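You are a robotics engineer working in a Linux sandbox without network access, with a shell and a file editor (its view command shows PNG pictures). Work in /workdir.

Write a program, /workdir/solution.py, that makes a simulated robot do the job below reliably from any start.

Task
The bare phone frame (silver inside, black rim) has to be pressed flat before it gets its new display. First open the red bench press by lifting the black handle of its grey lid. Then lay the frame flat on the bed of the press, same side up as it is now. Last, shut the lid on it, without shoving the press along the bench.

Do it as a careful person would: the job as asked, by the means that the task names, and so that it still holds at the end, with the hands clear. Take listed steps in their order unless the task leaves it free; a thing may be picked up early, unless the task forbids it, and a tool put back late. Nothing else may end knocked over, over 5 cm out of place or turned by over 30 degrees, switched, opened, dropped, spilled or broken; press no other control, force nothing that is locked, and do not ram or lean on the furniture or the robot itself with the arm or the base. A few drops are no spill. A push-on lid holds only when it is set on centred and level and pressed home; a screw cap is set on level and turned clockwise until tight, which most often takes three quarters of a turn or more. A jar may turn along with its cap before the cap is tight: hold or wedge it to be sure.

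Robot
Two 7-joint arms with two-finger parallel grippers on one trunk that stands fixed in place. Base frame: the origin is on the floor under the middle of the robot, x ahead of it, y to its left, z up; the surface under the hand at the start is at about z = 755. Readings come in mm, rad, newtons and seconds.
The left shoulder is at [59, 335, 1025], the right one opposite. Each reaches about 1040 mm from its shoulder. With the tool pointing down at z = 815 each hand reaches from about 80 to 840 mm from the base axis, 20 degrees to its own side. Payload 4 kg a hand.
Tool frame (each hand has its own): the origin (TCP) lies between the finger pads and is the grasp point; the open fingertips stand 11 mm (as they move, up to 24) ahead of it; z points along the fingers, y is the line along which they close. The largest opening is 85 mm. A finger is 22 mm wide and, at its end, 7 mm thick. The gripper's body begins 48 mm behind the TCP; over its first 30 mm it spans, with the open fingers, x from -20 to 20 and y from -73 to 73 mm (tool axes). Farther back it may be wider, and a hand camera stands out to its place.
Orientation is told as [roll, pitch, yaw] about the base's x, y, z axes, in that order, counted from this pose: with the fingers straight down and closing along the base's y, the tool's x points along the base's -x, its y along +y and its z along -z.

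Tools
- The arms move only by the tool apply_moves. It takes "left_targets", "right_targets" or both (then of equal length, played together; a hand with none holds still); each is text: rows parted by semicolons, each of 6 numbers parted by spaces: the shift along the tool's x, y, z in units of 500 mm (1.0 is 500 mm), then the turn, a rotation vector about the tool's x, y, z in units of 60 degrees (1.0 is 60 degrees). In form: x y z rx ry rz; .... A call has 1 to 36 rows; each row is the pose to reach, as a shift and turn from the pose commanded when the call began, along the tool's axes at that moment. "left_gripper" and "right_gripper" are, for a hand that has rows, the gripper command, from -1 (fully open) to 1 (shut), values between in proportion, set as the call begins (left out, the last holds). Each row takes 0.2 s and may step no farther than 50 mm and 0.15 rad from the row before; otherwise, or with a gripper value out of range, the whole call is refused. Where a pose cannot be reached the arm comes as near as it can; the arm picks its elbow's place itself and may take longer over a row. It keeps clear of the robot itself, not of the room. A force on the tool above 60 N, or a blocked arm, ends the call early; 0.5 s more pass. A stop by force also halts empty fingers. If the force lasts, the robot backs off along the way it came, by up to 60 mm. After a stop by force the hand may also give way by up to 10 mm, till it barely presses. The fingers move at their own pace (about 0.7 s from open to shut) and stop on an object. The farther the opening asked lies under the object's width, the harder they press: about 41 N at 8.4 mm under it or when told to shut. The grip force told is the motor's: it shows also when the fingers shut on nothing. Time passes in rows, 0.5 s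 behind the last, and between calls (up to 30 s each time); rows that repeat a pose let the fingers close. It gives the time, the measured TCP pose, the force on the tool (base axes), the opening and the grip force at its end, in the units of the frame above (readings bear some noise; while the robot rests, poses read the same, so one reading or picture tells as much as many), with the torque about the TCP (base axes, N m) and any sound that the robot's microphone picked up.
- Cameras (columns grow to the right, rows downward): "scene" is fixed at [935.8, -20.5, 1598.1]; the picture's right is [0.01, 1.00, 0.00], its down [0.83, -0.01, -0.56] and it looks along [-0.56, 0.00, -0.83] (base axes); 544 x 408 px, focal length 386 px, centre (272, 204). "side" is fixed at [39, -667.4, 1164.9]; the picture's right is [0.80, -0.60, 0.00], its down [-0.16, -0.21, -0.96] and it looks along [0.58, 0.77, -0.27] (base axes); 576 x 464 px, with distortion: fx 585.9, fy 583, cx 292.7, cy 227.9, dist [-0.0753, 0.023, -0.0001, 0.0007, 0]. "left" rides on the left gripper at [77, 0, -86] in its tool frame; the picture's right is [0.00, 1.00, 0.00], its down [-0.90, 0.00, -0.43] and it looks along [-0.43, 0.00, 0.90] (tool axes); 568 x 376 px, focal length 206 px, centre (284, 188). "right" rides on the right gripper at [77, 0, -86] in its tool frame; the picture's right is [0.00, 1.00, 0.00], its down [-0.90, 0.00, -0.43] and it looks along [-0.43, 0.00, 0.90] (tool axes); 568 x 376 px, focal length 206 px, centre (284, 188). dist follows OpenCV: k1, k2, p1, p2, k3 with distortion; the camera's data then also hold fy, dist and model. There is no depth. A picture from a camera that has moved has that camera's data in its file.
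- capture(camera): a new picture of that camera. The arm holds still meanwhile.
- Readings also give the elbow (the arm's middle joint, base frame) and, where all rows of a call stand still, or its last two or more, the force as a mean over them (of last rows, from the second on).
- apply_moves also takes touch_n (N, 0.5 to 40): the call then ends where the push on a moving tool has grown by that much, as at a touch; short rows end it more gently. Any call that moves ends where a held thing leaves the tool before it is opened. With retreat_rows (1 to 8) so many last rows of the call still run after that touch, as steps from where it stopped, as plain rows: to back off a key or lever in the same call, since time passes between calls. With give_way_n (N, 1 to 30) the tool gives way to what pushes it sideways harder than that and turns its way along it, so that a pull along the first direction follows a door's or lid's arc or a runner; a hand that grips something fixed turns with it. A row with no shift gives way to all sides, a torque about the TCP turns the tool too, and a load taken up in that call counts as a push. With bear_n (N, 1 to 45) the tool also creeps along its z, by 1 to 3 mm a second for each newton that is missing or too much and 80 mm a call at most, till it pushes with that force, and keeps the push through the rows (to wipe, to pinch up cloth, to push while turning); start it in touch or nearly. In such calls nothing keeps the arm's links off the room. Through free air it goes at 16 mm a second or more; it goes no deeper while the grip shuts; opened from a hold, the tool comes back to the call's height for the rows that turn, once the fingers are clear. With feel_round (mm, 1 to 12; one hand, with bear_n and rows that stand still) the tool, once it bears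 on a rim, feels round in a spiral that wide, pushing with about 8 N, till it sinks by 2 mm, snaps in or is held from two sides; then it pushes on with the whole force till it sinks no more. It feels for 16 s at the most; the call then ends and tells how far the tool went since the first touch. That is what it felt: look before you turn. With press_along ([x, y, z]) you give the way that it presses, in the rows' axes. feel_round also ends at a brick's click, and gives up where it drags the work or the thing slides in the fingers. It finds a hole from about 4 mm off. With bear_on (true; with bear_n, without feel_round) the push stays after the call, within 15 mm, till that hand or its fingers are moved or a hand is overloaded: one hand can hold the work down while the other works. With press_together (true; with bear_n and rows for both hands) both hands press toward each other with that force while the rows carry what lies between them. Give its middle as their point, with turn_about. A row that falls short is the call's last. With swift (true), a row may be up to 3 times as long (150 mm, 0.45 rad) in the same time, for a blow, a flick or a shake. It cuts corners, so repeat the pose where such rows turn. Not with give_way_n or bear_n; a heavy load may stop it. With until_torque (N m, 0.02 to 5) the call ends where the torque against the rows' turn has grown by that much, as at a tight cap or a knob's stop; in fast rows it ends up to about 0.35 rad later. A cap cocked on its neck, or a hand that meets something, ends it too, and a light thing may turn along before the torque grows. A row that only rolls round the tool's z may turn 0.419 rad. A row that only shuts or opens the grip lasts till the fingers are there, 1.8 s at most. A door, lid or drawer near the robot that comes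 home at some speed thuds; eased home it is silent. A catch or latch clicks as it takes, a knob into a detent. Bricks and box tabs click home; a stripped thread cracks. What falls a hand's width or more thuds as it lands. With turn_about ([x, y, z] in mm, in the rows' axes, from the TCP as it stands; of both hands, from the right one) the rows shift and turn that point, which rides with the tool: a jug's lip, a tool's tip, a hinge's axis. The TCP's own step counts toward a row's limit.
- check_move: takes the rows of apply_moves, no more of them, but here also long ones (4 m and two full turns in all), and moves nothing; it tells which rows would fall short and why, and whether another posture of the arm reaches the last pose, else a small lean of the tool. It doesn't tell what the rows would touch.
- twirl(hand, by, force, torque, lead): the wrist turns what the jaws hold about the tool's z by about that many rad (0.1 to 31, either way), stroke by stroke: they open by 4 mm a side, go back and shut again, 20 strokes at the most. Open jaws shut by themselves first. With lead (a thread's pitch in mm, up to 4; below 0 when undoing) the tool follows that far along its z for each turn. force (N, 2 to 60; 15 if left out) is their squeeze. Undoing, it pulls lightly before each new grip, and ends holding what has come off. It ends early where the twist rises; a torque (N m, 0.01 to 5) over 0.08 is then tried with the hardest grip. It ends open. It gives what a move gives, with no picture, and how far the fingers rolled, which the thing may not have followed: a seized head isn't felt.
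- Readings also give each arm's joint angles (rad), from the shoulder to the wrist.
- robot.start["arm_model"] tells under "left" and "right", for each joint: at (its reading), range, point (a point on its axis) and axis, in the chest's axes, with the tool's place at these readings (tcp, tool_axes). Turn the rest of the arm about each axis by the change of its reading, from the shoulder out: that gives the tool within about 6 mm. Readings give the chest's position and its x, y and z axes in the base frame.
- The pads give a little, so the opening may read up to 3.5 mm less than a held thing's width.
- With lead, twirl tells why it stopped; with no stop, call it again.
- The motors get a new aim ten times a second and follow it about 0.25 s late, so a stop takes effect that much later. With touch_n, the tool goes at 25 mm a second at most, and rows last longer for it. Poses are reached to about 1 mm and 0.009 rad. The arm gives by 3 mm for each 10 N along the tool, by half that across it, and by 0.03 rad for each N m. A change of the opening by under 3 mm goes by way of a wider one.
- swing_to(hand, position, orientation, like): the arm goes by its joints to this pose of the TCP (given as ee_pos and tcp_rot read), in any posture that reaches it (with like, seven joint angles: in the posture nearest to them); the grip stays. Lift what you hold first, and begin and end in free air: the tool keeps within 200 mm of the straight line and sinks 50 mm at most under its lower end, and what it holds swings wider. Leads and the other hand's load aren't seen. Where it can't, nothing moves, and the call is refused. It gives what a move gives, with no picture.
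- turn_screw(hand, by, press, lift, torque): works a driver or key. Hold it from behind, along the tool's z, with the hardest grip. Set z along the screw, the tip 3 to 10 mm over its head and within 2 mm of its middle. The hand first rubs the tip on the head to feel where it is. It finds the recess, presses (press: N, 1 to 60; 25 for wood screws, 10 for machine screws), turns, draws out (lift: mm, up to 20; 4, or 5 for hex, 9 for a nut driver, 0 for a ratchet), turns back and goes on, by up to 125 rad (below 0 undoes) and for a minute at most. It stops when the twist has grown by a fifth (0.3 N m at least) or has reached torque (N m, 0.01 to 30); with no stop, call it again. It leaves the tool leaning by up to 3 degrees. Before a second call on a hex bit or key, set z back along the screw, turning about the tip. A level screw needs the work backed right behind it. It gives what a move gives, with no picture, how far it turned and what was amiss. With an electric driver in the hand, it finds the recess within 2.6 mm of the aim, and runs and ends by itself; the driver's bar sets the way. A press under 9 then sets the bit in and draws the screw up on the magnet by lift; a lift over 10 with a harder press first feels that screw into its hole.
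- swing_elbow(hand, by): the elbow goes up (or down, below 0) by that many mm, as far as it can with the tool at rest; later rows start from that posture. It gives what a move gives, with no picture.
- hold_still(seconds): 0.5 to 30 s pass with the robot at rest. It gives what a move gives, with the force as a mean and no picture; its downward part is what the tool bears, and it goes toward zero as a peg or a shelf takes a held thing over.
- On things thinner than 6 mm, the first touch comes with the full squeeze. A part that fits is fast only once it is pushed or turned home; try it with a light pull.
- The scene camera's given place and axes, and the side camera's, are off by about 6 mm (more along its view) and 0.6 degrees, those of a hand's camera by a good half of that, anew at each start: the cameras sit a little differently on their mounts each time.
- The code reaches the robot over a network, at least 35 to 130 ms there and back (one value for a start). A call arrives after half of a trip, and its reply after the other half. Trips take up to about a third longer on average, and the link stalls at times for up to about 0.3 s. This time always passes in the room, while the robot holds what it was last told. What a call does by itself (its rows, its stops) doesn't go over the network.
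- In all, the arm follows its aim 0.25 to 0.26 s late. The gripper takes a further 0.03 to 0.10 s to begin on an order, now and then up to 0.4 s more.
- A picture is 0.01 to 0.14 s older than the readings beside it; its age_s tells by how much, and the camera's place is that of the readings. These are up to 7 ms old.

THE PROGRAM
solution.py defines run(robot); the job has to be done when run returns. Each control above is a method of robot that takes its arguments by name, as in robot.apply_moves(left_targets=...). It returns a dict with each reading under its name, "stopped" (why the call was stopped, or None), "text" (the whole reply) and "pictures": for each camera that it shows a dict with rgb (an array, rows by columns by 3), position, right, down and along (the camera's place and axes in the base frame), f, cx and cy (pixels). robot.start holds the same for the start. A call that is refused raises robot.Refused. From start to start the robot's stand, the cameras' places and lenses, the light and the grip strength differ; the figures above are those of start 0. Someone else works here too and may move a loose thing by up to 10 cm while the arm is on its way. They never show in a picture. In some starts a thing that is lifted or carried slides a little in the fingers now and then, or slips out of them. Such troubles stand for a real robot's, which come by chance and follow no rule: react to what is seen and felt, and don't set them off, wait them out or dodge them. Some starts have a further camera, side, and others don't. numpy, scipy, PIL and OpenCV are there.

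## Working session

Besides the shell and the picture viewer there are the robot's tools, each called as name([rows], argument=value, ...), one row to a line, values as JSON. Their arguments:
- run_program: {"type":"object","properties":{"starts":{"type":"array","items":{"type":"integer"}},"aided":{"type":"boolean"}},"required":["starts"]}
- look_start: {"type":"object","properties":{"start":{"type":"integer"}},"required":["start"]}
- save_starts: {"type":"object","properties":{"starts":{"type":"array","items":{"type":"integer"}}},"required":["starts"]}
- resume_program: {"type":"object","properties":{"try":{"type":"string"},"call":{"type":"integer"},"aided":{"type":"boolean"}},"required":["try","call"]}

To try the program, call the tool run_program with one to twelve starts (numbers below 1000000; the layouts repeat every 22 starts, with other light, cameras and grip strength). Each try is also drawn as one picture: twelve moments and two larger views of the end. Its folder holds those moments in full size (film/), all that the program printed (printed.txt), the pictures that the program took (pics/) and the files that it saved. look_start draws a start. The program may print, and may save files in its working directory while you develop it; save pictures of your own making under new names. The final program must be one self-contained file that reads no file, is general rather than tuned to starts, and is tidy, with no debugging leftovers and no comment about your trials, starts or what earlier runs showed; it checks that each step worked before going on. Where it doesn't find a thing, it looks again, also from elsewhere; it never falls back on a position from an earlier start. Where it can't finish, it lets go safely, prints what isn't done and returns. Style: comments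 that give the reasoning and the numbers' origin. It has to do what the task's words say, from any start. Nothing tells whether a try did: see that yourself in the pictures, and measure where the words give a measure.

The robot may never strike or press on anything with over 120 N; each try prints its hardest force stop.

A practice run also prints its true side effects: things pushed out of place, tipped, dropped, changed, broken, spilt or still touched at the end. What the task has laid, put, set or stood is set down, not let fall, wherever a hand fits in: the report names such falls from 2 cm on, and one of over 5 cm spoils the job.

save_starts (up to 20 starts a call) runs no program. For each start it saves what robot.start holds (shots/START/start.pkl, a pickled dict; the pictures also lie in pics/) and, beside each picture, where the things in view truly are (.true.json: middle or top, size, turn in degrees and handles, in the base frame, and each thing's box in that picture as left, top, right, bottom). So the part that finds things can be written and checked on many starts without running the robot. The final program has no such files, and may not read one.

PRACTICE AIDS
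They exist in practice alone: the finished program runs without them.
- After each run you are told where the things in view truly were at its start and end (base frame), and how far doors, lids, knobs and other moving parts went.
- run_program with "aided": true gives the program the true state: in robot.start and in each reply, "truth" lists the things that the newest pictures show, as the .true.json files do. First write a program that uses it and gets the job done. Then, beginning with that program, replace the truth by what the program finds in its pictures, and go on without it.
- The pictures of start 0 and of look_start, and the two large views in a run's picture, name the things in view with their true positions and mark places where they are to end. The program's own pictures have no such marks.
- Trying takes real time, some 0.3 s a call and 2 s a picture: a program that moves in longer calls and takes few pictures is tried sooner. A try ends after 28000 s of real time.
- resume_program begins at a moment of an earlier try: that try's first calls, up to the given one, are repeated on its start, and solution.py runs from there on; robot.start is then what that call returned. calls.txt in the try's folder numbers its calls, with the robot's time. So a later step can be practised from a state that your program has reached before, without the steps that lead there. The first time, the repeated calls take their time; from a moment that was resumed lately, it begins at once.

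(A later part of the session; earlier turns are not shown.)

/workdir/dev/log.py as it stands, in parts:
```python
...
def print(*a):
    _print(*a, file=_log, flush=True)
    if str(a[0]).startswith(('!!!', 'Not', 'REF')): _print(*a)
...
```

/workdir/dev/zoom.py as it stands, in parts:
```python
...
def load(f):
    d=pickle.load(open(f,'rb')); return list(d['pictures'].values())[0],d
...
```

```bash
cd /workdir; cat runs/019_start655/calls.txt; ls runs/019_start655/pics | grep -v json; echo; awk '{printf "%s", ($4=="capture"?"C":"m")} END{print ""}' runs/019_start251/calls.txt; sed -n 20,60p runs/019_start251/calls.txt; ls runs/019_start251/pics | grep -v json | tr '\n' ' '; ls dev; cat dev/mk.sh; cat dev/log.py
```

```text
1 2.6 s apply_moves
2 6.2 s apply_moves
3 6.3 s capture
4 10.1 s apply_moves
5 13.2 s apply_moves
6 13.3 s capture
7 17.2 s apply_moves
8 20.5 s apply_moves
9 20.6 s capture
10 24.4 s apply_moves
11 25.7 s apply_moves
000_left.png
000_right.png
000_scene.png
000_side.png
004_left.png
008_left.png
012_left.png

mmCmCmCmmCmmCmmmmmmmmmmmCmCmCmCmCmCmCmCmCmCmCmmCmmCmCmCmCmCmCmCmCmmCmmCmCmmCmmCmmCmmCmCmCmCmCmmCmmCmCmCmmCmmCmCmCmCmmCmmCmmCmmCmCmCmCmmCmmCmCmCmmCmmCmCmCmCmCmCmCmmCmmCmmCmmCmmCmmmmmCmmCmmmmmCmmCmmCmCmmCmmCmCmmCm
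20 42.6 s apply_moves
21 44.2 s apply_moves
22 45.3 s apply_moves
23 46.1 s apply_moves
24 48.0 s apply_moves
25 48.0 s capture
26 49.2 s apply_moves
27 49.3 s capture
28 51.4 s apply_moves
29 51.4 s capture
30 62.9 s apply_moves
31 63.0 s capture
32 70.3 s apply_moves
33 70.4 s capture
34 84.0 s apply_moves
35 84.0 s capture
36 98.3 s apply_moves
37 98.3 s capture
38 111.8 s apply_moves
39 111.8 s capture
40 113.9 s apply_moves
41 114.0 s capture
42 127.6 s apply_moves
43 127.7 s capture
44 141.4 s apply_moves
45 141.5 s capture
46 155.5 s apply_moves
47 160.0 s apply_moves
48 160.0 s capture
49 170.2 s apply_moves
50 173.5 s apply_moves
51 173.5 s capture
52 186.6 s apply_moves
53 186.7 s capture
54 188.9 s apply_moves
55 188.9 s capture
56 202.8 s apply_moves
57 202.9 s capture
58 216.8 s apply_moves
59 216.9 s capture
60 230.7 s apply_moves
000_left.png 000_right.png 000_scene.png 000_side.png 004_left.png 006_left.png 009_left.png 012_left.png 016_left.png 033_left.png 035_left.png 037_left.png 040_left.png 043_left.png 046_left.png 049_left.png 052_left.png 054_left.png 057_left.png 060_left.png 064_left.png 068_left.png 071_left.png 073_left.png 076_left.png 079_left.png 082_left.png 085_left.png 087_left.png 091_left.png 094_left.png 097_left.png 100_left.png 104_left.png 107_left.png 111_left.png 113_left.png 115_left.png 118_left.png 120_left.png 124_left.png 127_left.png 129_left.png 132_left.png 135_left.png 139_left.png 141_left.png 144_left.png 146_left.png 149_left.png 153_left.png 156_left.png 160_left.png 162_left.png 164_left.png 166_left.png 170_left.png 173_left.png 175_left.png 178_left.png 181_left.png 184_left.png 186_left.png 189_left.png 191_left.png 193_left.png 196_left.png 198_left.png 201_left.png 204_left.png 208_left.png 211_left.png 214_left.png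 221_left.png 224_left.png 230_left.png 233_left.png 236_left.png 239_left.png 242_left.png 245_left.png 247_left.png 251_left.png cal.py
cal2.py
cal3.py
dims.py
drop.py
e1.py
e2.py
ids.py
lib.py
log.py
mk.sh
moved.py
mp.py
off.py
ortho.py
part1.py
part1_b.py
part1_old.py
part2.py
part2_b.py
part2_old.py
sheet18.py
t1.py
t_cal.py
t_coarse.py
t_fine.py
t_low.py
t_share.py
t_tilt.py
t_wide.py
zoom.py
#!/bin/bash
cd /workdir; if [ "$1" = final ]; then cat dev/part1.py dev/part2.py > solution.py; else cat dev/part1.py dev/part2.py dev/log.py $1 > solution.py; fi; python -c "import ast;ast.parse(open('solution.py').read())" && wc -l solution.py


# ======================= development logging (not part of the final program)
import pickle as _pk, time as _time, inspect as _insp
np.set_printoptions(suppress=True, precision=1, linewidth=220)
_print = print; _log = open('log.txt', 'w')
def print(*a):
    _print(*a, file=_log, flush=True)
    if str(a[0]).startswith(('!!!', 'Not', 'REF')): _print(*a)
class _Spy:
    def __init__(s, robot):
        s.r = robot; s.start = robot.start; s.Refused = robot.Refused; s.n = 0; s.last = robot.start; s.tr = None
    def who(s):
        names = [f.function for f in _insp.stack(0)[2:9]]
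        return '<'.join(n for n in names if n not in ('play', 'wrapped', 'repeat', 'run', '<module>', '_run', '<listcomp>', '<genexpr>', '_run_code', '_run_module_as_main'))[:44]
    def truth(s, r):
        T = {t['name']: t for t in r.get('truth', [])}
        f, l, b = T.get('phone frame'), T.get('press lid'), T.get('bonding press')
        return '%s | %s' % (f and (f['centre'], f['yaw'], f['tilt']), l and (l['pivot'], b and b['yaw'], l['now'])) if T else ''
    def apply_moves(s, **k):
        try: r = s.r.apply_moves(**k)
        except s.Refused as e:
            print('REFUSED', e); raise
        s.last = r; h = 'left' if 'left_targets' in k else 'right'
        notes = [l[:150] for l in r['text'].split('\n') if l.startswith('heard') or 'reach' in l]
        print('%6.1f %-44s n%-2d %s rot%s F%s w%.1f g%.0f q%s %s %s' % (r['time'], s.who(), k[h + '_targets'].count(';') + 1, np.array(r[h + '_ee_pos']), np.degrees(r[h + '_tcp_rot']).round(), np.array(r[h + '_force']).round(), r[h + '_width'], r[h + '_grip_force'], np.array(r[h + '_joint angles']), ('STOP:' + r['stopped'][11:90]) if r['stopped'] else '', notes or ''))
        return r
    def capture(s, camera):
        r = s.r.capture(camera=camera)
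        _pk.dump(dict(pictures={camera: dict(r['pictures'][camera])}, truth=r.get('truth', []), who=s.who(), reading={k: v for k, v in dict(s.last).items() if k.startswith('left')}, mount=(_job[0].hand.mount.p, _job[0].hand.mount.R)), open('v%02d_%s.pkl' % (s.n, camera), 'wb'))
        print('   pic v%02d %s %s TRUE %s' % (s.n, camera, s.who(), s.truth(r))); s.n += 1
        return r
    def __getattr__(s, k): return getattr(s.r, k)
_fit = fit
def fit(views, edges, *a, **k):
    f = _fit(views, edges, *a, **k)
    if edges is not FRAME_PLATE and edges is not FRAME_DETAILS:
        print('      fit %s %s yaw %.1f tilt %.1f lid %.1f q %.2f' % ('frame' if edges is FRAME_DETAILS else 'press', f.pose.p, f.pose.yaw, f.pose.tilt, f.lid, f.quality), (f.mount.p, f.mount.rotvec) if k.get('calibrate') else '')
    return f
_ff = fit_frame
def fit_frame(*a):
    f = _ff(*a); print('      fit frame %s yaw %.1f tilt %.1f roll %.1f q %.2f' % (f.pose.p, f.pose.yaw, f.pose.tilt, f.pose.roll, f.quality)); return f
_sweep = sweep
def sweep(view, edges, *a, **k):
    P = _sweep(view, edges, *a, **k); print('      sweep', 'frame' if edges is FRAME_PLATE else 'press', [(p.p.round().tolist(), round(p.yaw)) for p in P]); return P
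_tinit = Trouble.__init__
def _ti(s, *a): print('!!! TROUBLE', *a); _tinit(s, *a)
Trouble.__init__ = _ti
_job = []
_jinit = Job.__init__
def _ji(s, *a): _jinit(s, *a); _job.append(s)
Job.__init__ = _ji
_run = run
def run(robot):
    _run(_Spy(robot))
```

View /workdir/runs/019_start655/film.png

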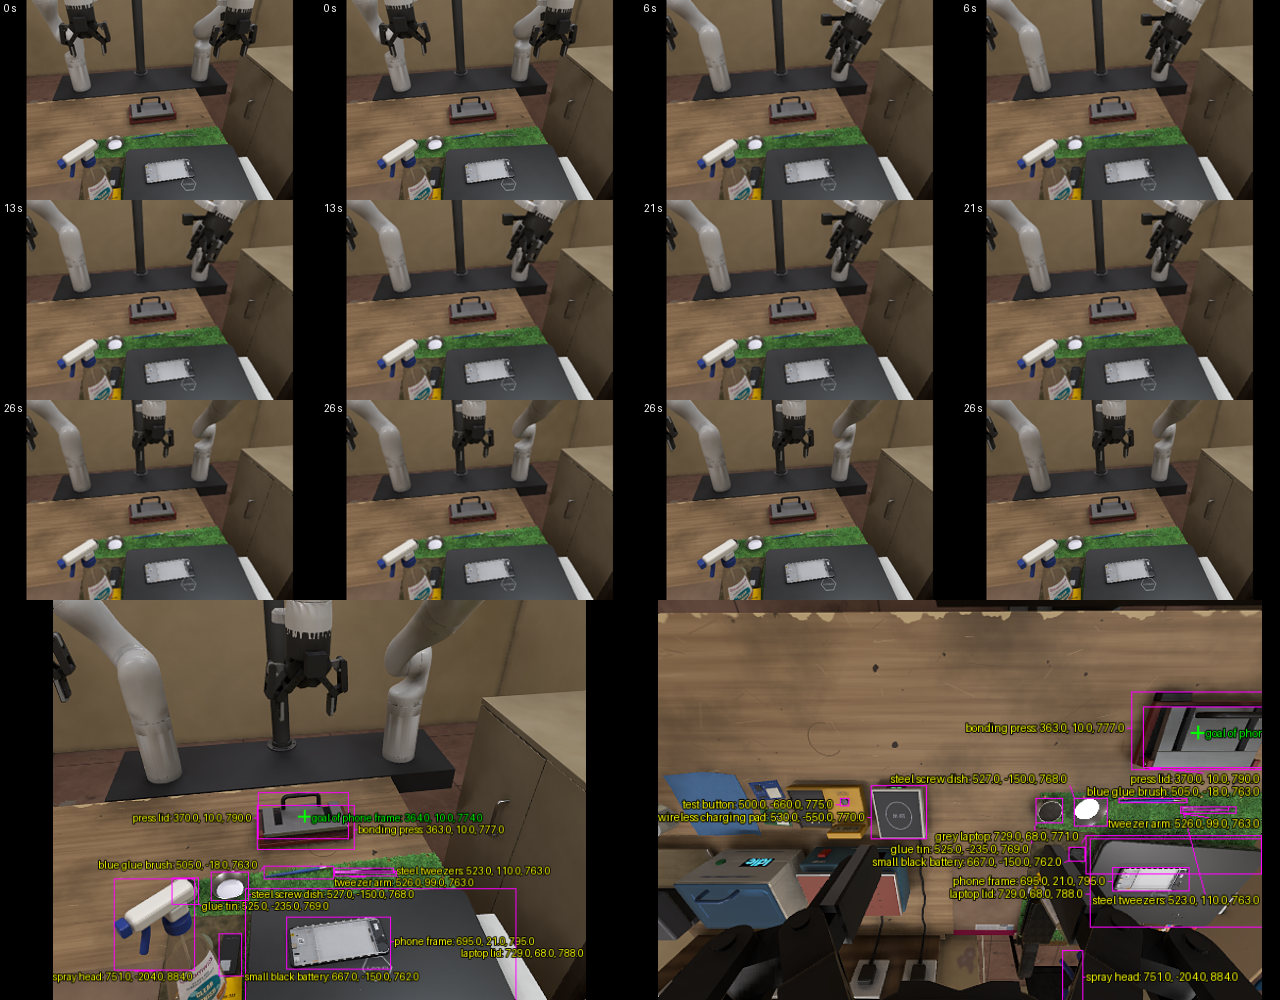

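View /workdir/runs/019_start251/film.png

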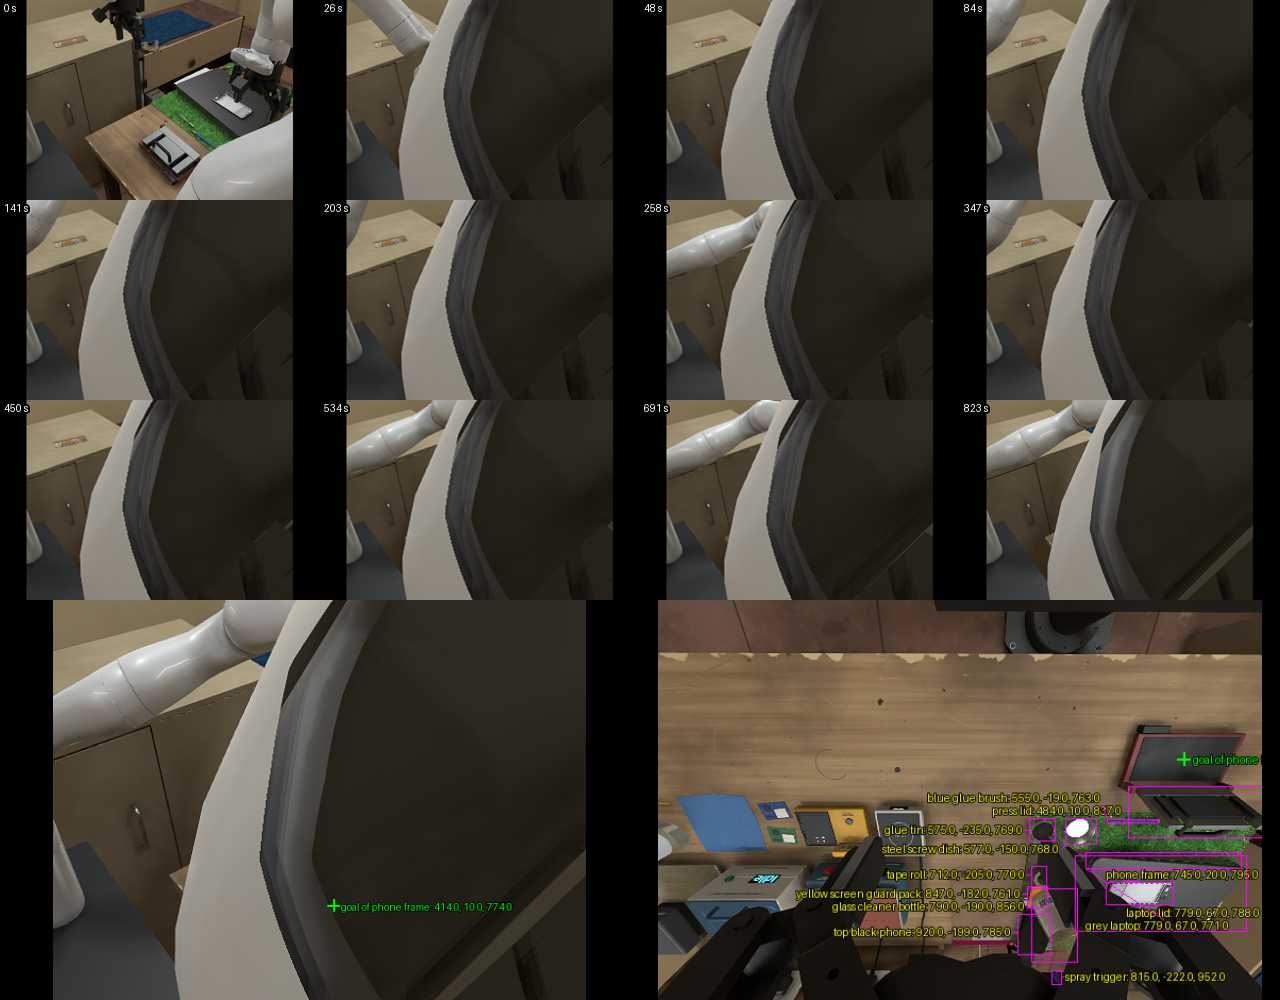

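```bash
cd /workdir; python3 - <<'E'
from PIL import Image, ImageDraw
L=[(251,'035'),(251,'037'),(251,'040'),(251,'043'),(251,'046'),(251,'049')]
s=Image.new('RGB',(568*2,376*3))
for i,(st,n) in enumerate(L):
    im=Image.open(f'/workdir/runs/019_start{st}/pics/{n}_left.png').convert('RGB')
    ImageDraw.Draw(im).text((3,3),f'{st} {n}',fill=(255,255,0))
    s.paste(im,(568*(i%2),376*(i//2)))
s.save('/tmp/f251.png')
E
cat runs/019_start251/pics/037_left.json; echo; cat runs/019_start655/pics/004_left.json; cp solution.py dev/solution_v1.py; cp dev/part1.py dev/part1_c.py; cp dev/part2.py dev/part2_c.py; dev/mk.sh
```

```text
{"position": [539.3, 85.0, 1195.6], "right": [-1.0, -0.0033, -0.0004], "down": [-0.0033, 1.0, 0.0066], "along": [0.0004, 0.0065, -1.0], "f": 206.1, "cx": 284.0, "cy": 188.0, "age_s": 0.034}
{"position": [540.4, 85.5, 1195.0], "right": [-1.0, 0.0013, 0.0032], "down": [0.0014, 1.0, 0.0085], "along": [-0.0033, 0.0085, -1.0], "f": 206.1, "cx": 284.0, "cy": 188.0, "age_s": 0.067}982 solution.py
```

View /tmp/f251.png

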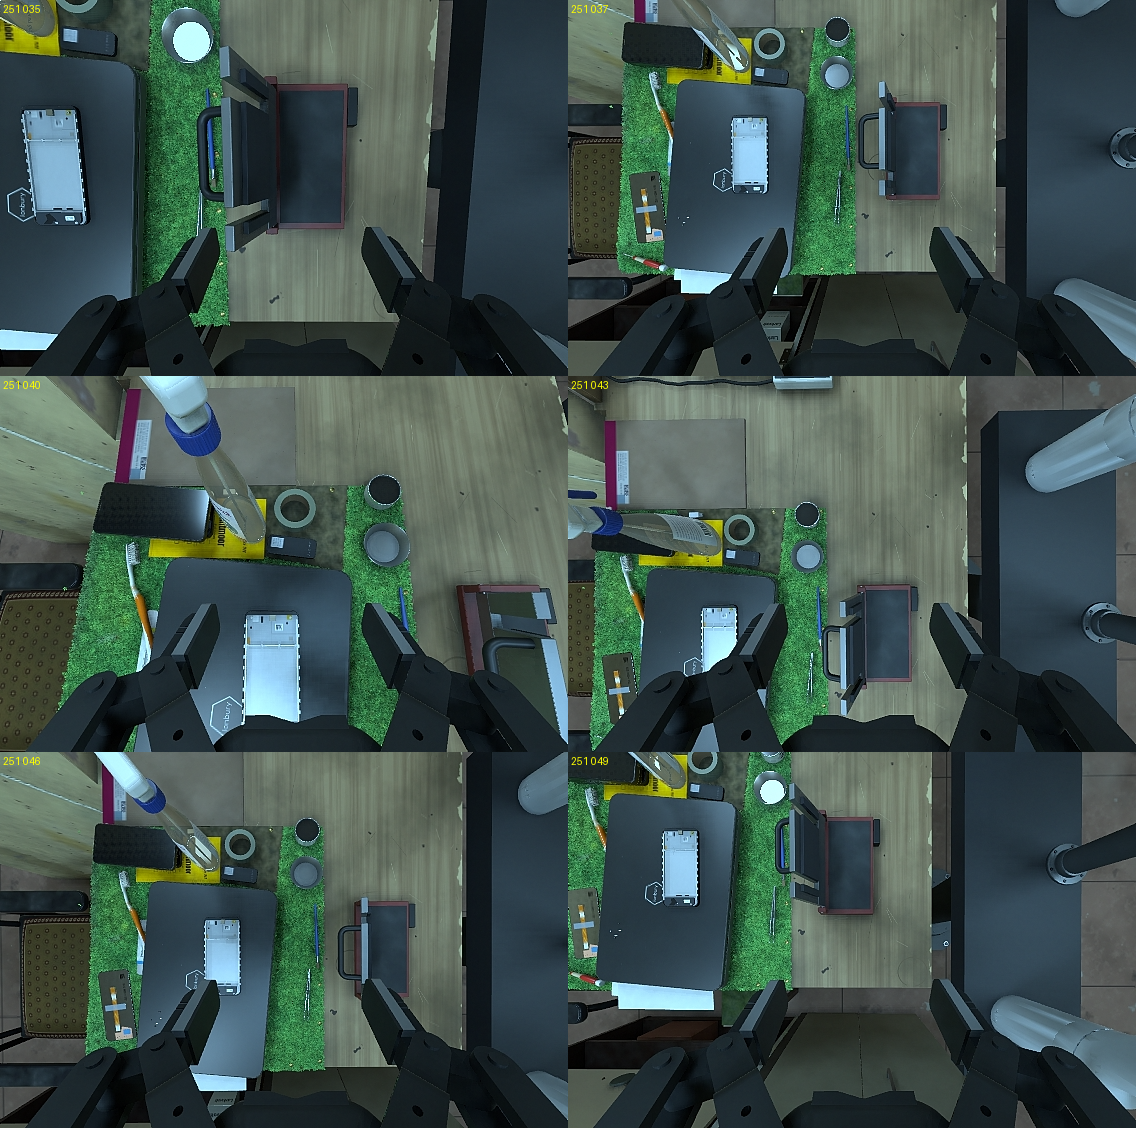

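run_program(starts=[655], aided=true)

```text
start 655: the program ran to its end; ended at 26 s after 11 calls; force stops 0; side effects: none; picture: runs/020_start655/film.png
truly, at the start (base frame, mm): press lid middle [370.0, 10.0, 790.0], turned to -4.0 degrees (shut 0.0, open 110.0); phone frame middle [695.0, 21.0, 795.0], turned 90.0 degrees; press bed top [364.0, 10.0, 774.0], turned 90.0 degrees; glue tin middle [525.0, -235.0, 769.0], turned -90.0 degrees; steel screw dish middle [527.0, -150.0, 768.0], turned 90.0 degrees; spray head middle [751.0, -204.0, 884.0], turned 128.0 degrees; steel tweezers middle [523.0, 110.0, 763.0], turned 86.0 degrees; tweezer arm middle [526.0, 99.0, 763.0], turned to -0.0 degrees (shut 0.0, open 4.0); spray trigger middle [765.0, -222.0, 952.0], turned to -0.0 degrees (shut 0.0, open 22.0); bonding press middle [363.0, 10.0, 777.0], turned -90.0 degrees; blue glue brush middle [505.0, -18.0, 763.0], turned 92.0 degrees; tape roll middle [662.0, -205.0, 770.0], turned 90.0 degrees; glass cleaner bottle middle [740.0, -190.0, 856.0], turned 128.0 degrees; small black battery middle [667.0, -150.0, 762.0], turned 82.0 degrees; laptop lid middle [729.0, 68.0, 788.0], turned to -0.0 degrees (shut 0.0, open 130.0); plain paper sheet middle [758.0, 164.0, 761.0]
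truly, at the end (base frame, mm): press lid middle [370.0, 10.0, 790.0], turned to -4.0 degrees (shut 0.0, open 110.0); phone frame middle [695.0, 21.0, 795.0], turned 90.0 degrees; press bed top [364.0, 10.0, 774.0], turned 90.0 degrees; bonding press middle [363.0, 10.0, 777.0], turned -90.0 degrees; blue glue brush middle [505.0, -18.0, 763.0], turned 92.0 degrees; steel tweezers middle [523.0, 110.0, 763.0], turned 86.0 degrees; tweezer arm middle [526.0, 99.0, 763.0], turned to -0.0 degrees (shut 0.0, open 4.0); steel screw dish middle [527.0, -150.0, 768.0], turned 90.0 degrees; wireless charging pad middle [530.0, -550.0, 770.0], turned -90.0 degrees; glue tin middle [525.0, -235.0, 769.0], turned -90.0 degrees; test button middle [500.0, -660.0, 775.0], slid to -0.0 (shut 0.0, open 2.0); spray head middle [751.0, -204.0, 884.0], turned 128.0 degrees; laptop lid middle [729.0, 68.0, 788.0], turned to -0.0 degrees (shut 0.0, open 130.0); small black battery middle [667.0, -150.0, 762.0], turned 82.0 degrees; grey laptop middle [729.0, 68.0, 771.0], turned 85.0 degrees
truly, parts that move: press lid turns from 0 (shut) to 110 (open) degrees: -4 at the start, -4 to -4 on the way, -4 at the end; tweezer arm turns from 0 (shut) to 4 (open) degrees: -0 at the start, -0 to -0 on the way, -0 at the end; spray trigger turns from 0 (shut) to 22 (open) degrees: -0 at the start, -0 to -0 on the way, -0 at the end; laptop lid turns from 0 (shut) to 130 (open) degrees: -0 at the start, -0 to -0 on the way, -0 at the end; test button slides from 0 (shut) to 2 (open) mm: -0 at the start, -0 to -0 on the way, -0 at the end
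!!! TROUBLE the arm was stopped on its way
!!! TROUBLE the arm was stopped on its way
!!! TROUBLE the arm was stopped on its way
!!! TROUBLE the arm was stopped on its way
Not done: open the lid, lay the frame on the bed, shut the lid on the frame (the arm was stopped on its way).
```

```bash
cd /workdir; cat runs/020_start655/log.txt | cut -c1-330; cat dev/off.py; cat dev/lib.py | head -60
```

```text
   2.6 move                                         n6  [ 380.6 -421.3 1099.9] rot[0. 0. 0.] F[-0.  0. -0.] w85.1 g0 q[-1.4  0.5 -1.7  1.6  0.5  1.6  2.8]  
   6.3 move<travel<travel<look_from<wide_views<find n14 [ 539.4  118.8 1084.2] rot[ 0. 25. 90.] F[-0. -0.  1.] w85.6 g0 q[ 2.6 -0.7  1.8  1.3  0.3  1.3  0.9]  
   pic v00 left look<look_from<wide_views<find_press<open_li TRUE ([695.0, 21.0, 795.0], 90.0, 0) | ([417.0, 10.0, 792.0], -90.0, -4.0)
      fit press [581.7 -42.2 658.4] yaw -3.0 tilt 0.0 lid -8.6 q 0.26 
      sweep press [([412.0, 8.0, 792.0], 0), ([680.0, -180.0, 792.0], -5), ([688.0, -72.0, 792.0], -5)]
      fit press [415.3   9.  798.9] yaw -0.0 tilt 0.0 lid -2.7 q 0.75 
  10.1 move<travel<travel<look_from<find_press<open n14 [379.2  20.  960.2] rot[-2.  2.  8.] F[-0.  0. -0.] w85.6 g0 q[ 3.1 -0.9  1.6  1.7  0.9  1.4  1.5]  ['left hand out of reach, approached as far as the arm can: row 13 (row 13: joint 1 at its end (1 is at the shoulder); short by 6.0 mm and 0.035 rad)']
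!!! TROUBLE the arm was stopped on its way
  13.3 move<travel<travel<look_from<wide_views<find n13 [ 540.5  123.  1085.3] rot[ 0. 25. 90.] F[-0. -0. -0.] w85.6 g0 q[ 2.6 -0.8  1.6  1.3  0.5  1.4  0.8]  
   pic v01 left look<look_from<wide_views<find_press<open_li TRUE ([695.0, 21.0, 795.0], 90.0, 0) | ([417.0, 10.0, 792.0], -90.0, -4.0)
      fit press [588.1  -2.8 725.1] yaw 5.5 tilt 0.0 lid -11.8 q 0.24 
      sweep press [([412.0, 8.0, 792.0], 0), ([688.0, -72.0, 792.0], -5), ([852.0, 236.0, 792.0], 45)]
      fit press [415.7   9.7 798.3] yaw 0.0 tilt 0.0 lid -2.0 q 0.73 
  17.3 move<travel<travel<look_from<find_press<open n14 [377.5  20.2 957.2] rot[-2.  2.  8.] F[-0.  1.  0.] w85.6 g0 q[ 3.1 -0.9  1.6  1.7  0.8  1.4  1.5]  ['left hand out of reach, approached as far as the arm can: row 13 (row 13: joint 1 at its end (1 is at the shoulder); short by 7.0 mm and 0.035 rad)']
!!! TROUBLE the arm was stopped on its way
  20.6 move<travel<travel<look_from<wide_views<find n13 [ 541.4  120.1 1086.1] rot[ 0. 25. 90.] F[-0.  0.  0.] w85.6 g0 q[ 2.6 -0.8  1.7  1.3  0.4  1.4  0.8]  
   pic v02 left look<look_from<wide_views<find_press<open_li TRUE ([695.0, 21.0, 795.0], 90.0, 0) | ([417.0, 10.0, 792.0], -90.0, -4.0)
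      fit press [581.9 -35.9 674.3] yaw -5.0 tilt 0.0 lid -20.8 q 0.23 
      sweep press [([412.0, 8.0, 792.0], 0), ([688.0, -68.0, 792.0], -5), ([680.0, -180.0, 792.0], -5)]
      fit press [415.6   9.7 799.3] yaw -0.1 tilt 0.0 lid -2.4 q 0.74 
  24.6 move<travel<travel<look_from<find_press<open n14 [378.5  20.6 958.7] rot[-1.  2.  8.] F[0. 0. 0.] w85.6 g0 q[ 3.1 -0.9  1.6  1.7  0.9  1.4  1.5]  ['left hand out of reach, approached as far as the arm can: row 13 (row 13: joint 1 at its end (1 is at the shoulder); short by 7.0 mm and 0.052 rad)']
!!! TROUBLE the arm was stopped on its way
!!! TROUBLE the arm was stopped on its way
Not done: open the lid, lay the frame on the bed, shut the lid on the frame (the arm was stopped on its way).
  25.8 move                                         n3  [ 378.3   22.  1039.8] rot[-2.  2.  9.] F[-0.  0.  0.] w85.6 g0 q[ 3.1 -0.8  1.5  1.5  0.8  1.6  1.5]  
import sys,pickle,glob,time,re
exec(open('/workdir/dev/part1.py').read()+open('/workdir/dev/part2.py').read())
np.set_printoptions(suppress=True,precision=1,linewidth=200)
def V(f,mount=None):
    d=pickle.load(open(f,'rb')); (cam,p),=d['pictures'].items(); r=d['reading']
    if cam=='left':
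        T=Pose(r['left_ee_pos'],Rotation.from_euler('xyz',r['left_tcp_rot']).as_matrix())@DOWN
        v=View(p,mount or Pose(*d['mount']),T,r['left_width'])
    else: v=View(p)
    v.rgb=p['rgb']; v.truth={t['name']:t for t in d['truth']}; v.who=d['who']; v.f=f
    l=v.truth.get('press lid'); v.press=l and Pose(l['pivot']); v.lid=l and l['now']
    t=v.truth.get('phone frame'); v.frame=t and Pose(np.add(t['centre'],(0,0,3)))@turn(Z,t['yaw']); v.ftilt=t and t['tilt']
    return v
def draw(v,edges,pose,lid=0,k=2):
    im=cv2.resize(v.rgb[:,:,::-1],None,fx=k,fy=k,interpolation=cv2.INTER_CUBIC).copy()
    px,n,seen=v.trace(edges,pose,lid); sp,_,found,_=v.find(edges,pose,lid,1.5)
    for p,s,f,q in zip(px,seen,found,sp):
        cv2.circle(im,tuple(int(x) for x in (p+.5)*k),1+k//3,((0,255,0) if np.hypot(*(p-q))<.8 else (0,255,255)) if f else (0,0,255) if s else (255,0,0),-1)
    return im
def sh(f): return '%s yaw %.1f tilt %.1f lid %.1f q %.2f'%(f.pose.p,f.pose.yaw,f.pose.tilt,f.lid,f.quality)
import pickle, numpy as np, cv2
from scipy.spatial.transform import Rotation as Rot
R0=np.diag([-1.,1.,-1.])
def rot(ax,deg): return Rot.from_rotvec(np.array(ax,float)*np.radians(deg)).as_matrix()
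X,Y,Z=np.eye(3)
class Arm:
    def __init__(s,robot,side):
        s.robot,s.side=robot,side; s.r=robot.start; s.sync()
    def meas(s):
        return np.array(s.r[s.side+'_ee_pos']),Rot.from_euler('xyz',s.r[s.side+'_tcp_rot']).as_matrix()@R0
    def sync(s): s.p,s.R=s.meas()
    def rows(s,poses):
        return '; '.join(' '.join('%.6f'%v for v in np.r_[s.R.T@(p-s.p)/500,Rot.from_matrix(s.R.T@R).as_rotvec()/np.radians(60)]) for p,R in poses)
    def play(s,poses,width=None,**kw):
        for i in range(0,len(poses),36):
            ch=poses[i:i+36]
            a={s.side+'_targets':s.rows(ch)}
            if width is not None: a[s.side+'_gripper']=float(np.clip(1-2*width/85,-1,1))
            s.r=s.robot.apply_moves(**a,**kw)
            if s.r['stopped'] or 'out of reach' in s.r['text']:
                print('STOP',s.r['stopped'],[l for l in s.r['text'].split('\n') if 'reach' in l]); s.sync(); break
            s.p,s.R=ch[-1]
        return s.r
    def line(s,p,R=None,step=40,astep=0.13):
        p=np.array(p,float); R=s.R if R is None else R
        rv=Rot.from_matrix(s.R.T@R).as_rotvec()
        n=max(1,int(np.ceil(max(np.linalg.norm(p-s.p)/step,np.linalg.norm(rv)/astep))))
        return [(s.p+(p-s.p)*k/n,s.R@Rot.from_rotvec(rv*k/n).as_matrix()) for k in range(1,n+1)]
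    def go(s,p,R=None,step=40,width=None,**kw):
        R=s.R if R is None else R
        s.sync()
        return s.play(s.line(p,R,step),width,**kw)
    def grip(s,w,n=1): return s.play([(s.p,s.R)]*n,w)
    def show(s,tag=''):
        r=s.r;k=s.side
        print(tag,'t',r['time'],'cmd',s.p.round(1),'pos',r[k+'_ee_pos'],'rot',r[k+'_tcp_rot'],'F',r[k+'_force'],'T',r[k+'_wrist_torque'],'w',r[k+'_width'],r[k+'_grip_force'],'q',r[k+'_joint angles'])
def truth(r,name):
    for t in r.get('truth',[]):
        if t['name']==name: return t
N=[0]
def snap(robot,cam,tag):
    r=robot.capture(camera=cam)
    pickle.dump({k:(dict((c,dict(p)) for c,p in v.items()) if k=='pictures' else v) for k,v in dict(r).items()},open('s_%02d_%s_%s.pkl'%(N[0],tag,cam),'wb')); N[0]+=1
    return r
def tip(w): return 11+np.sqrt(57.5**2-(w/2-5.5)**2)-44
def snap(robot,cam,tag):
    r=robot.capture(camera=cam)
    pickle.dump({k:(dict((c,dict(p)) for c,p in v.items()) if k=='pictures' else v) for k,v in dict(r).items()},open('s_%02d_%s_%s.pkl'%(N[0],tag,cam),'wb')); N[0]+=1
    f=truth(r,'phone frame'); l=truth(r,'press lid')
    print('   snap',tag,f and (f['centre'],f['yaw'],f['tilt']),l and (l['pivot'],l['now']))
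    return r
```

```bash
cd /workdir; ls shots | tr '\n' ' '; python3 - <<'E'
import pickle,glob,numpy as np
np.set_printoptions(suppress=True,precision=2,linewidth=200)
for f in sorted(glob.glob('shots/*/start.pkl'),key=lambda f:int(f.split('/')[1])):
    s=pickle.load(open(f,'rb'))
    print(f.split('/')[1].rjust(4),np.array(s['left_ee_pos']).round(),np.array(s['left_joint angles']),np.array(s['left_elbow']).round(),'|',np.array(s['right_joint angles']))
m=s['arm_model']
for side in m:
    print(side, m[side] if not isinstance(m[side],dict) else {k:v for k,v in m[side].items()})
print([k for k in s])
E
```

```text
0 1 10 11 12 13 14 15 16 17 18 19 2 20 21 22 23 24 25 26 27 28 29 3 30 31 32 33 34 35 36 37 38 39 4 5 6 7 8 9    0 [ 431.  160. 1069.] [-0.17  0.34 -0.84  1.49  0.25  1.42  2.47] [ 194.  361. 1421.] | [-0.37  0.32 -1.06  1.42  0.28  1.56  2.48]
   1 [ 429.  165. 1062.] [-0.31  0.41 -1.07  1.51  0.36  1.43  2.37] [ 212.  387. 1413.] | [-0.69  0.58 -1.39  1.49  0.57  1.54  2.45]
   2 [ 499.  215. 1018.] [-0.29  0.51 -0.86  1.47  0.39  1.35  2.54] [ 250.  395. 1395.] | [-0.13  0.34 -0.79  1.51  0.24  1.39  2.47]
   3 [ 490.  234. 1063.] [-0.27  0.41 -0.74  1.4   0.27  1.44  2.68] [ 215.  380. 1412.] | [-0.2   0.53 -0.82  1.41  0.39  1.37  2.51]
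   4 [ 439.  138. 1050.] [ 0.09  0.33 -0.53  1.5   0.17  1.36  2.51] [ 192.  325. 1426.] | [-0.79  0.67 -1.52  1.61  0.67  1.51  2.38]
   5 [ 481.  252. 1035.] [-0.1   0.33 -0.38  1.52  0.13  1.31  2.84] [ 194.  346. 1423.] | [-0.54  0.37 -1.27  1.48  0.35  1.54  2.43]
   6 [ 421.  184. 1076.] [-0.16  0.26 -0.71  1.53  0.17  1.42  2.59] [ 163.  354. 1432.] | [-0.14  0.54 -0.78  1.37  0.38  1.38  2.5 ]
   7 [ 510.  188. 1009.] [-0.2   0.55 -0.83  1.43  0.41  1.34  2.49] [ 269.  378. 1387.] | [-0.7   0.69 -1.22  1.45  0.64  1.45  2.62]
   8 [ 422.  182. 1082.] [-0.13  0.26 -0.68  1.51  0.16  1.44  2.59] [ 163.  350. 1433.] | [-0.2   0.54 -0.82  1.41  0.39  1.37  2.5 ]
   9 [ 514.  179. 1011.] [-0.19  0.58 -0.88  1.4   0.44  1.37  2.45] [ 280.  379. 1380.] | [ 0.01  0.37 -0.69  1.47  0.24  1.39  2.44]
  10 [ 436.  145. 1056.] [-0.05  0.35 -0.72  1.49  0.23  1.39  2.46] [ 202.  346. 1426.] | [-0.4   0.5  -0.96  1.5   0.41  1.36  2.55]
  11 [ 429.  167. 1079.] [-0.11  0.29 -0.72  1.48  0.19  1.44  2.53] [ 178.  351. 1429.] | [-0.14  0.54 -0.79  1.34  0.38  1.41  2.5 ]
  12 [ 514.  176. 1017.] [-0.19  0.58 -0.89  1.38  0.44  1.39  2.45] [ 281.  382. 1379.] | [-0.69  0.45 -1.51  1.51  0.45  1.59  2.33]
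  13 [ 433.  155. 1074.] [-0.07  0.32 -0.7   1.47  0.2   1.43  2.5 ] [ 183.  345. 1426.] | [-0.27  0.26 -0.83  1.53  0.19  1.44  2.57]
  14 [ 443.  124. 1052.] [-0.03  0.41 -0.78  1.45  0.29  1.4   2.38] [ 224.  340. 1412.] | [-0.59  0.36 -1.28  1.57  0.35  1.47  2.44]
  15 [ 488.  240. 1028.] [-0.26  0.41 -0.68  1.5   0.26  1.32  2.69] [ 216.  377. 1413.] | [ 0.08  0.34 -0.58  1.4   0.18  1.45  2.48]
  16 [ 438.  140. 1108.] [ 0.04  0.32 -0.62  1.33  0.18  1.54  2.5 ] [ 188.  333. 1424.] | [-0.69  0.33 -1.32  1.57  0.32  1.49  2.49]
  17 [ 412.  204. 1082.] [ 0.02  0.17 -0.39  1.56  0.07  1.42  2.73] [ 131.  336. 1441.] | [ 0.01  0.33 -0.68  1.3   0.21  1.58  2.49]
  18 [ 426.  172. 1080.] [ 0.04  0.25 -0.48  1.5   0.11  1.43  2.62] [ 160.  331. 1433.] | [-0.16  0.53 -0.81  1.33  0.38  1.45  2.51]
  19 [ 406.  216. 1098.] [-0.62  0.34 -1.29  1.53  0.33  1.52  2.47] [ 165.  416. 1422.] | [-0.41  0.31 -1.06  1.47  0.27  1.51  2.49]
  20 [ 426.  173. 1084.] [-0.07  0.26 -0.63  1.49  0.15  1.44  2.58] [ 167.  343. 1433.] | [ 0.1   0.28 -0.47  1.36  0.13  1.54  2.58]
  21 [ 432.  158. 1079.] [-0.15  0.34 -0.83  1.46  0.25  1.45  2.47] [ 190.  358. 1424.] | [-0.04  0.57 -0.71  1.33  0.36  1.37  2.48]
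  22 [ 512.  182. 1035.] [-0.18  0.54 -0.84  1.35  0.4   1.42  2.49] [ 272.  376. 1389.] | [-0.27  0.28 -0.86  1.46  0.21  1.5   2.55]
  23 [ 438.  140. 1077.] [-0.04  0.35 -0.73  1.42  0.23  1.46  2.46] [ 200.  343. 1420.] | [-0.67  0.59 -1.39  1.47  0.58  1.55  2.44]
  24 [ 478.  259. 1078.] [-0.12  0.3  -0.4   1.43  0.11  1.44  2.87] [ 176.  350. 1426.] | [-0.47  0.31 -1.11  1.5   0.28  1.5   2.5 ]
  25 [ 471.  272. 1072.] [ 2.4  -0.78  1.41  1.51  0.78  1.72  2.24] [ 284.  518. 1326.] | [-0.31  0.27 -0.89  1.48  0.2   1.5   2.57]
  26 [ 522.  152. 1010.] [-0.05  0.58 -0.73  1.34  0.38  1.37  2.47] [ 284.  348. 1378.] | [-0.77  0.5  -1.38  1.43  0.49  1.61  2.57]
  27 [ 430.  163. 1064.] [-0.03  0.29 -0.6   1.51  0.16  1.39  2.56] [ 174.  342. 1429.] | [-0.37  0.33 -1.05  1.44  0.28  1.54  2.47]
  28 [ 474.  267. 1079.] [ 2.43 -0.79  1.39  1.48  0.8   1.76  2.22] [ 291.  518. 1323.] | [-0.05  0.34 -0.7   1.5   0.22  1.38  2.48]
  29 [ 422.  183. 1072.] [-0.04  0.24 -0.54  1.54  0.12  1.4   2.63] [ 157.  337. 1434.] | [-0.8   0.56 -1.42  1.55  0.55  1.51  2.5 ]
  30 [ 502.  206. 1026.] [-0.14  0.46 -0.65  1.44  0.28  1.34  2.62] [ 236.  363. 1407.] | [-0.51  0.38 -1.25  1.47  0.36  1.55  2.41]
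  31 [ 479.  256. 1079.] [-0.12  0.3  -0.42  1.42  0.12  1.45  2.85] [ 187.  352. 1424.] | [-0.13  0.54 -0.77  1.36  0.37  1.4   2.5 ]
  32 [ 441.  129. 1107.] [ 0.17  0.32 -0.45  1.32  0.14  1.54  2.53] [ 188.  316. 1427.] | [-0.63  0.57 -1.28  1.54  0.55  1.44  2.46]
  33 [ 513.  179. 1039.] [-0.1   0.51 -0.71  1.34  0.33  1.42  2.55] [ 257.  361. 1396.] | [-0.15  0.33 -0.79  1.54  0.24  1.37  2.48]
  34 [ 427.  169. 1060.] [-0.03  0.27 -0.58  1.54  0.15  1.37  2.58] [ 171.  342. 1429.] | [-0.26  0.27 -0.84  1.48  0.2   1.48  2.56]
  35 [ 484.  248. 1042.] [-0.29  0.39 -0.7   1.49  0.25  1.36  2.72] [ 204.  384. 1414.] | [-0.2   0.5  -0.8   1.36  0.35  1.42  2.55]
  36 [ 432.  158. 1072.] [ 0.14  0.27 -0.39  1.49  0.1   1.41  2.61] [ 169.  320. 1433.] | [-0.8   0.68 -1.54  1.63  0.68  1.5   2.36]
  37 [ 469.  274. 1072.] [-0.14  0.27 -0.37  1.48  0.1   1.41  2.91] [ 169.  353. 1433.] | [ 0.    0.36 -0.7   1.42  0.23  1.44  2.44]
  38 [ 431.  160. 1056.] [-0.03  0.3  -0.62  1.53  0.18  1.37  2.54] [ 180.  340. 1429.] | [-0.34  0.55 -1.    1.45  0.46  1.4   2.48]
  39 [ 495.  225. 1025.] [-0.14  0.41 -0.55  1.48  0.22  1.31  2.71] [ 218.  359. 1414.] | [ 0.04  0.29 -0.56  1.39  0.15  1.51  2.55]
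left {'at': [-0.13579, 0.40701, -0.5503, 1.48109, 0.21572, 1.31406, 2.7084], 'range': [[-3.05433, 3.05433], [-2.19911, 2.19911], [-3.05433, 3.05433], [0.03491, 2.53073], [-3.05433, 3.05433], [-2.04204, 2.04204], [-3.05433, 3.05433]], 'point': [[60.0, 330.0, -128.4], [59.3, 335.3, 0.0], [140.9, 352.9, 193.2], [221.2, 358.4, 387.7], [401.9, 268.0, 336.1], [494.8, 224.9, 309.2], [494.7, 224.7, 141.8]], 'axis': [[0.0, 0.0, -1.0], [-0.1354, 0.9908, 0.0], [0.3923, 0.0536, 0.9183], [0.3605, 0.9095, -0.2071], [0.878, -0.4058, -0.2538], [0.4195, 0.9078, 0.0], [0.0001, 0.0, -1.0]], 'slides': [False, False, False, False, False, False, False], 'tcp': [494.7, 224.7, -0.3], 'tool_axes': [[-1.0, -0.0003, -0.0001], [-0.0003, 1.0, 0.0], [0.0001, 0.0, -1.0]]}
right {'at': [0.03944, 0.29234, -0.56409, 1.38719, 0.15499, 1.50587, 2.54766], 'range': [[-3.05433, 3.05433], [-2.19911, 2.19911], [-3.05433, 3.05433], [0.03491, 2.53073], [-3.05433, 3.05433], [-2.04204, 2.04204], [-3.05433, 3.05433]], 'point': [[60.0, -330.0, -128.4], [60.2, -335.4, 0.0], [121.1, -339.3, 201.4], [178.2, -331.7, 403.9], [347.0, -210.0, 391.4], [434.5, -150.7, 384.5], [434.5, -150.5, 217.1]], 'axis': [[0.0, 0.0, 1.0], [-0.0394, 0.9992, 0.0], [-0.2881, -0.0114, -0.9575], [-0.5449, 0.8242, 0.1541], [-0.8268, -0.5588, 0.0646], [-0.5599, 0.8285, 0.0], [-0.0001, -0.0001, 1.0]], 'slides': [False, False, False, False, False, False, False], 'tcp': [434.5, -150.5, 75.0], 'tool_axes': [[-1.0, -0.0004, -0.0001], [-0.0004, 1.0, 0.0001], [0.0001, 0.0001, -1.0]]}
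['stopped', 'text', 'time', 'left_ee_pos', 'left_tcp_rot', 'left_force', 'left_wrist_torque', 'left_width', 'left_grip_force', 'left_joint angles', 'left_elbow', 'right_ee_pos', 'right_tcp_rot', 'right_force', 'right_wrist_torque', 'right_width', 'right_grip_force', 'right_joint angles', 'right_elbow', 'chest position', 'chest axes', 'pictures', 'arm_model']
```

save_starts(starts=[251,655,2000,2001,2002,2003,2004,2005,2006,2007,2008,2009,2010,2011,2012,2013,2014,2015,2016,2017])

```text
shots/251: start.pkl, pics/000_scene.true.json, pics/000_right.true.json, pics/000_left.true.json, pics/000_side.true.json
shots/655: start.pkl, pics/000_scene.true.json, pics/000_right.true.json, pics/000_left.true.json, pics/000_side.true.json
shots/2000: start.pkl, pics/000_scene.true.json, pics/000_right.true.json, pics/000_left.true.json, pics/000_side.true.json
shots/2001: start.pkl, pics/000_scene.true.json, pics/000_right.true.json, pics/000_left.true.json, pics/000_side.true.json
shots/2002: start.pkl, pics/000_scene.true.json, pics/000_right.true.json, pics/000_left.true.json, pics/000_side.true.json
shots/2003: start.pkl, pics/000_scene.true.json, pics/000_right.true.json, pics/000_left.true.json, pics/000_side.true.json
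shots/2004: start.pkl, pics/000_scene.true.json, pics/000_right.true.json, pics/000_left.true.json, pics/000_side.true.json
shots/2005: start.pkl, pics/000_scene.true.json, pics/000_right.true.json, pics/000_left.true.json, pics/000_side.true.json
shots/2006: start.pkl, pics/000_scene.true.json, pics/000_right.true.json, pics/000_left.true.json, pics/000_side.true.json
shots/2007: start.pkl, pics/000_scene.true.json, pics/000_right.true.json, pics/000_left.true.json, pics/000_side.true.json
shots/2008: start.pkl, pics/000_scene.true.json, pics/000_right.true.json, pics/000_left.true.json, pics/000_side.true.json
shots/2009: start.pkl, pics/000_scene.true.json, pics/000_right.true.json, pics/000_left.true.json, pics/000_side.true.json
shots/2010: start.pkl, pics/000_scene.true.json, pics/000_right.true.json, pics/000_left.true.json, pics/000_side.true.json
shots/2011: start.pkl, pics/000_scene.true.json, pics/000_right.true.json, pics/000_left.true.json, pics/000_side.true.json
shots/2012: start.pkl, pics/000_scene.true.json, pics/000_right.true.json, pics/000_left.true.json, pics/000_side.true.json
shots/2013: start.pkl, pics/000_scene.true.json, pics/000_right.true.json, pics/000_left.true.json, pics/000_side.true.json
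shots/2014: start.pkl, pics/000_scene.true.json, pics/000_right.true.json, pics/000_left.true.json, pics/000_side.true.json
shots/2015: start.pkl, pics/000_scene.true.json, pics/000_right.true.json, pics/000_left.true.json, pics/000_side.true.json
shots/2016: start.pkl, pics/000_scene.true.json, pics/000_right.true.json, pics/000_left.true.json, pics/000_side.true.json
shots/2017: start.pkl, pics/000_scene.true.json, pics/000_right.true.json, pics/000_left.true.json, pics/000_side.true.json
```

save_starts(starts=[2018,2019,2020,2021,2022,2023,2024,2025,2026,2027,2028,2029,2030,2031,2032,2033,2034,2035,2036,2037])

```text
shots/2018: start.pkl, pics/000_scene.true.json, pics/000_right.true.json, pics/000_left.true.json, pics/000_side.true.json
shots/2019: start.pkl, pics/000_scene.true.json, pics/000_right.true.json, pics/000_left.true.json, pics/000_side.true.json
shots/2020: start.pkl, pics/000_scene.true.json, pics/000_right.true.json, pics/000_left.true.json, pics/000_side.true.json
shots/2021: start.pkl, pics/000_scene.true.json, pics/000_right.true.json, pics/000_left.true.json, pics/000_side.true.json
shots/2022: start.pkl, pics/000_scene.true.json, pics/000_right.true.json, pics/000_left.true.json, pics/000_side.true.json
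shots/2023: start.pkl, pics/000_scene.true.json, pics/000_right.true.json, pics/000_left.true.json, pics/000_side.true.json
shots/2024: start.pkl, pics/000_scene.true.json, pics/000_right.true.json, pics/000_left.true.json, pics/000_side.true.json
shots/2025: start.pkl, pics/000_scene.true.json, pics/000_right.true.json, pics/000_left.true.json, pics/000_side.true.json
shots/2026: start.pkl, pics/000_scene.true.json, pics/000_right.true.json, pics/000_left.true.json, pics/000_side.true.json
shots/2027: start.pkl, pics/000_scene.true.json, pics/000_right.true.json, pics/000_left.true.json, pics/000_side.true.json
shots/2028: start.pkl, pics/000_scene.true.json, pics/000_right.true.json, pics/000_left.true.json, pics/000_side.true.json
shots/2029: start.pkl, pics/000_scene.true.json, pics/000_right.true.json, pics/000_left.true.json, pics/000_side.true.json
shots/2030: start.pkl, pics/000_scene.true.json, pics/000_right.true.json, pics/000_left.true.json, pics/000_side.true.json
shots/2031: start.pkl, pics/000_scene.true.json, pics/000_right.true.json, pics/000_left.true.json, pics/000_side.true.json
shots/2032: start.pkl, pics/000_scene.true.json, pics/000_right.true.json, pics/000_left.true.json, pics/000_side.true.json
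shots/2033: start.pkl, pics/000_scene.true.json, pics/000_right.true.json, pics/000_left.true.json, pics/000_side.true.json
shots/2034: start.pkl, pics/000_scene.true.json, pics/000_right.true.json, pics/000_left.true.json, pics/000_side.true.json
shots/2035: start.pkl, pics/000_scene.true.json, pics/000_right.true.json, pics/000_left.true.json, pics/000_side.true.json
shots/2036: start.pkl, pics/000_scene.true.json, pics/000_right.true.json, pics/000_left.true.json, pics/000_side.true.json
shots/2037: start.pkl, pics/000_scene.true.json, pics/000_right.true.json, pics/000_left.true.json, pics/000_side.true.json
```

save_starts(starts=[2038,2039,2040,2041,2042,2043,2044,2045,2046,2047,2048,2049,2050,2051,2052,2053,2054,2055,2056,2057])

```text
shots/2038: start.pkl, pics/000_scene.true.json, pics/000_right.true.json, pics/000_left.true.json, pics/000_side.true.json
shots/2039: start.pkl, pics/000_scene.true.json, pics/000_right.true.json, pics/000_left.true.json, pics/000_side.true.json
shots/2040: start.pkl, pics/000_scene.true.json, pics/000_right.true.json, pics/000_left.true.json, pics/000_side.true.json
shots/2041: start.pkl, pics/000_scene.true.json, pics/000_right.true.json, pics/000_left.true.json, pics/000_side.true.json
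shots/2042: start.pkl, pics/000_scene.true.json, pics/000_right.true.json, pics/000_left.true.json, pics/000_side.true.json
shots/2043: start.pkl, pics/000_scene.true.json, pics/000_right.true.json, pics/000_left.true.json, pics/000_side.true.json
shots/2044: start.pkl, pics/000_scene.true.json, pics/000_right.true.json, pics/000_left.true.json, pics/000_side.true.json
shots/2045: start.pkl, pics/000_scene.true.json, pics/000_right.true.json, pics/000_left.true.json, pics/000_side.true.json
shots/2046: start.pkl, pics/000_scene.true.json, pics/000_right.true.json, pics/000_left.true.json, pics/000_side.true.json
shots/2047: start.pkl, pics/000_scene.true.json, pics/000_right.true.json, pics/000_left.true.json, pics/000_side.true.json
shots/2048: start.pkl, pics/000_scene.true.json, pics/000_right.true.json, pics/000_left.true.json, pics/000_side.true.json
shots/2049: start.pkl, pics/000_scene.true.json, pics/000_right.true.json, pics/000_left.true.json, pics/000_side.true.json
shots/2050: start.pkl, pics/000_scene.true.json, pics/000_right.true.json, pics/000_left.true.json, pics/000_side.true.json
shots/2051: start.pkl, pics/000_scene.true.json, pics/000_right.true.json, pics/000_left.true.json, pics/000_side.true.json
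shots/2052: start.pkl, pics/000_scene.true.json, pics/000_right.true.json, pics/000_left.true.json, pics/000_side.true.json
shots/2053: start.pkl, pics/000_scene.true.json, pics/000_right.true.json, pics/000_left.true.json, pics/000_side.true.json
shots/2054: start.pkl, pics/000_scene.true.json, pics/000_right.true.json, pics/000_left.true.json, pics/000_side.true.json
shots/2055: start.pkl, pics/000_scene.true.json, pics/000_right.true.json, pics/000_left.true.json, pics/000_side.true.json
shots/2056: start.pkl, pics/000_scene.true.json, pics/000_right.true.json, pics/000_left.true.json, pics/000_side.true.json
shots/2057: start.pkl, pics/000_scene.true.json, pics/000_right.true.json, pics/000_left.true.json, pics/000_side.true.json
```

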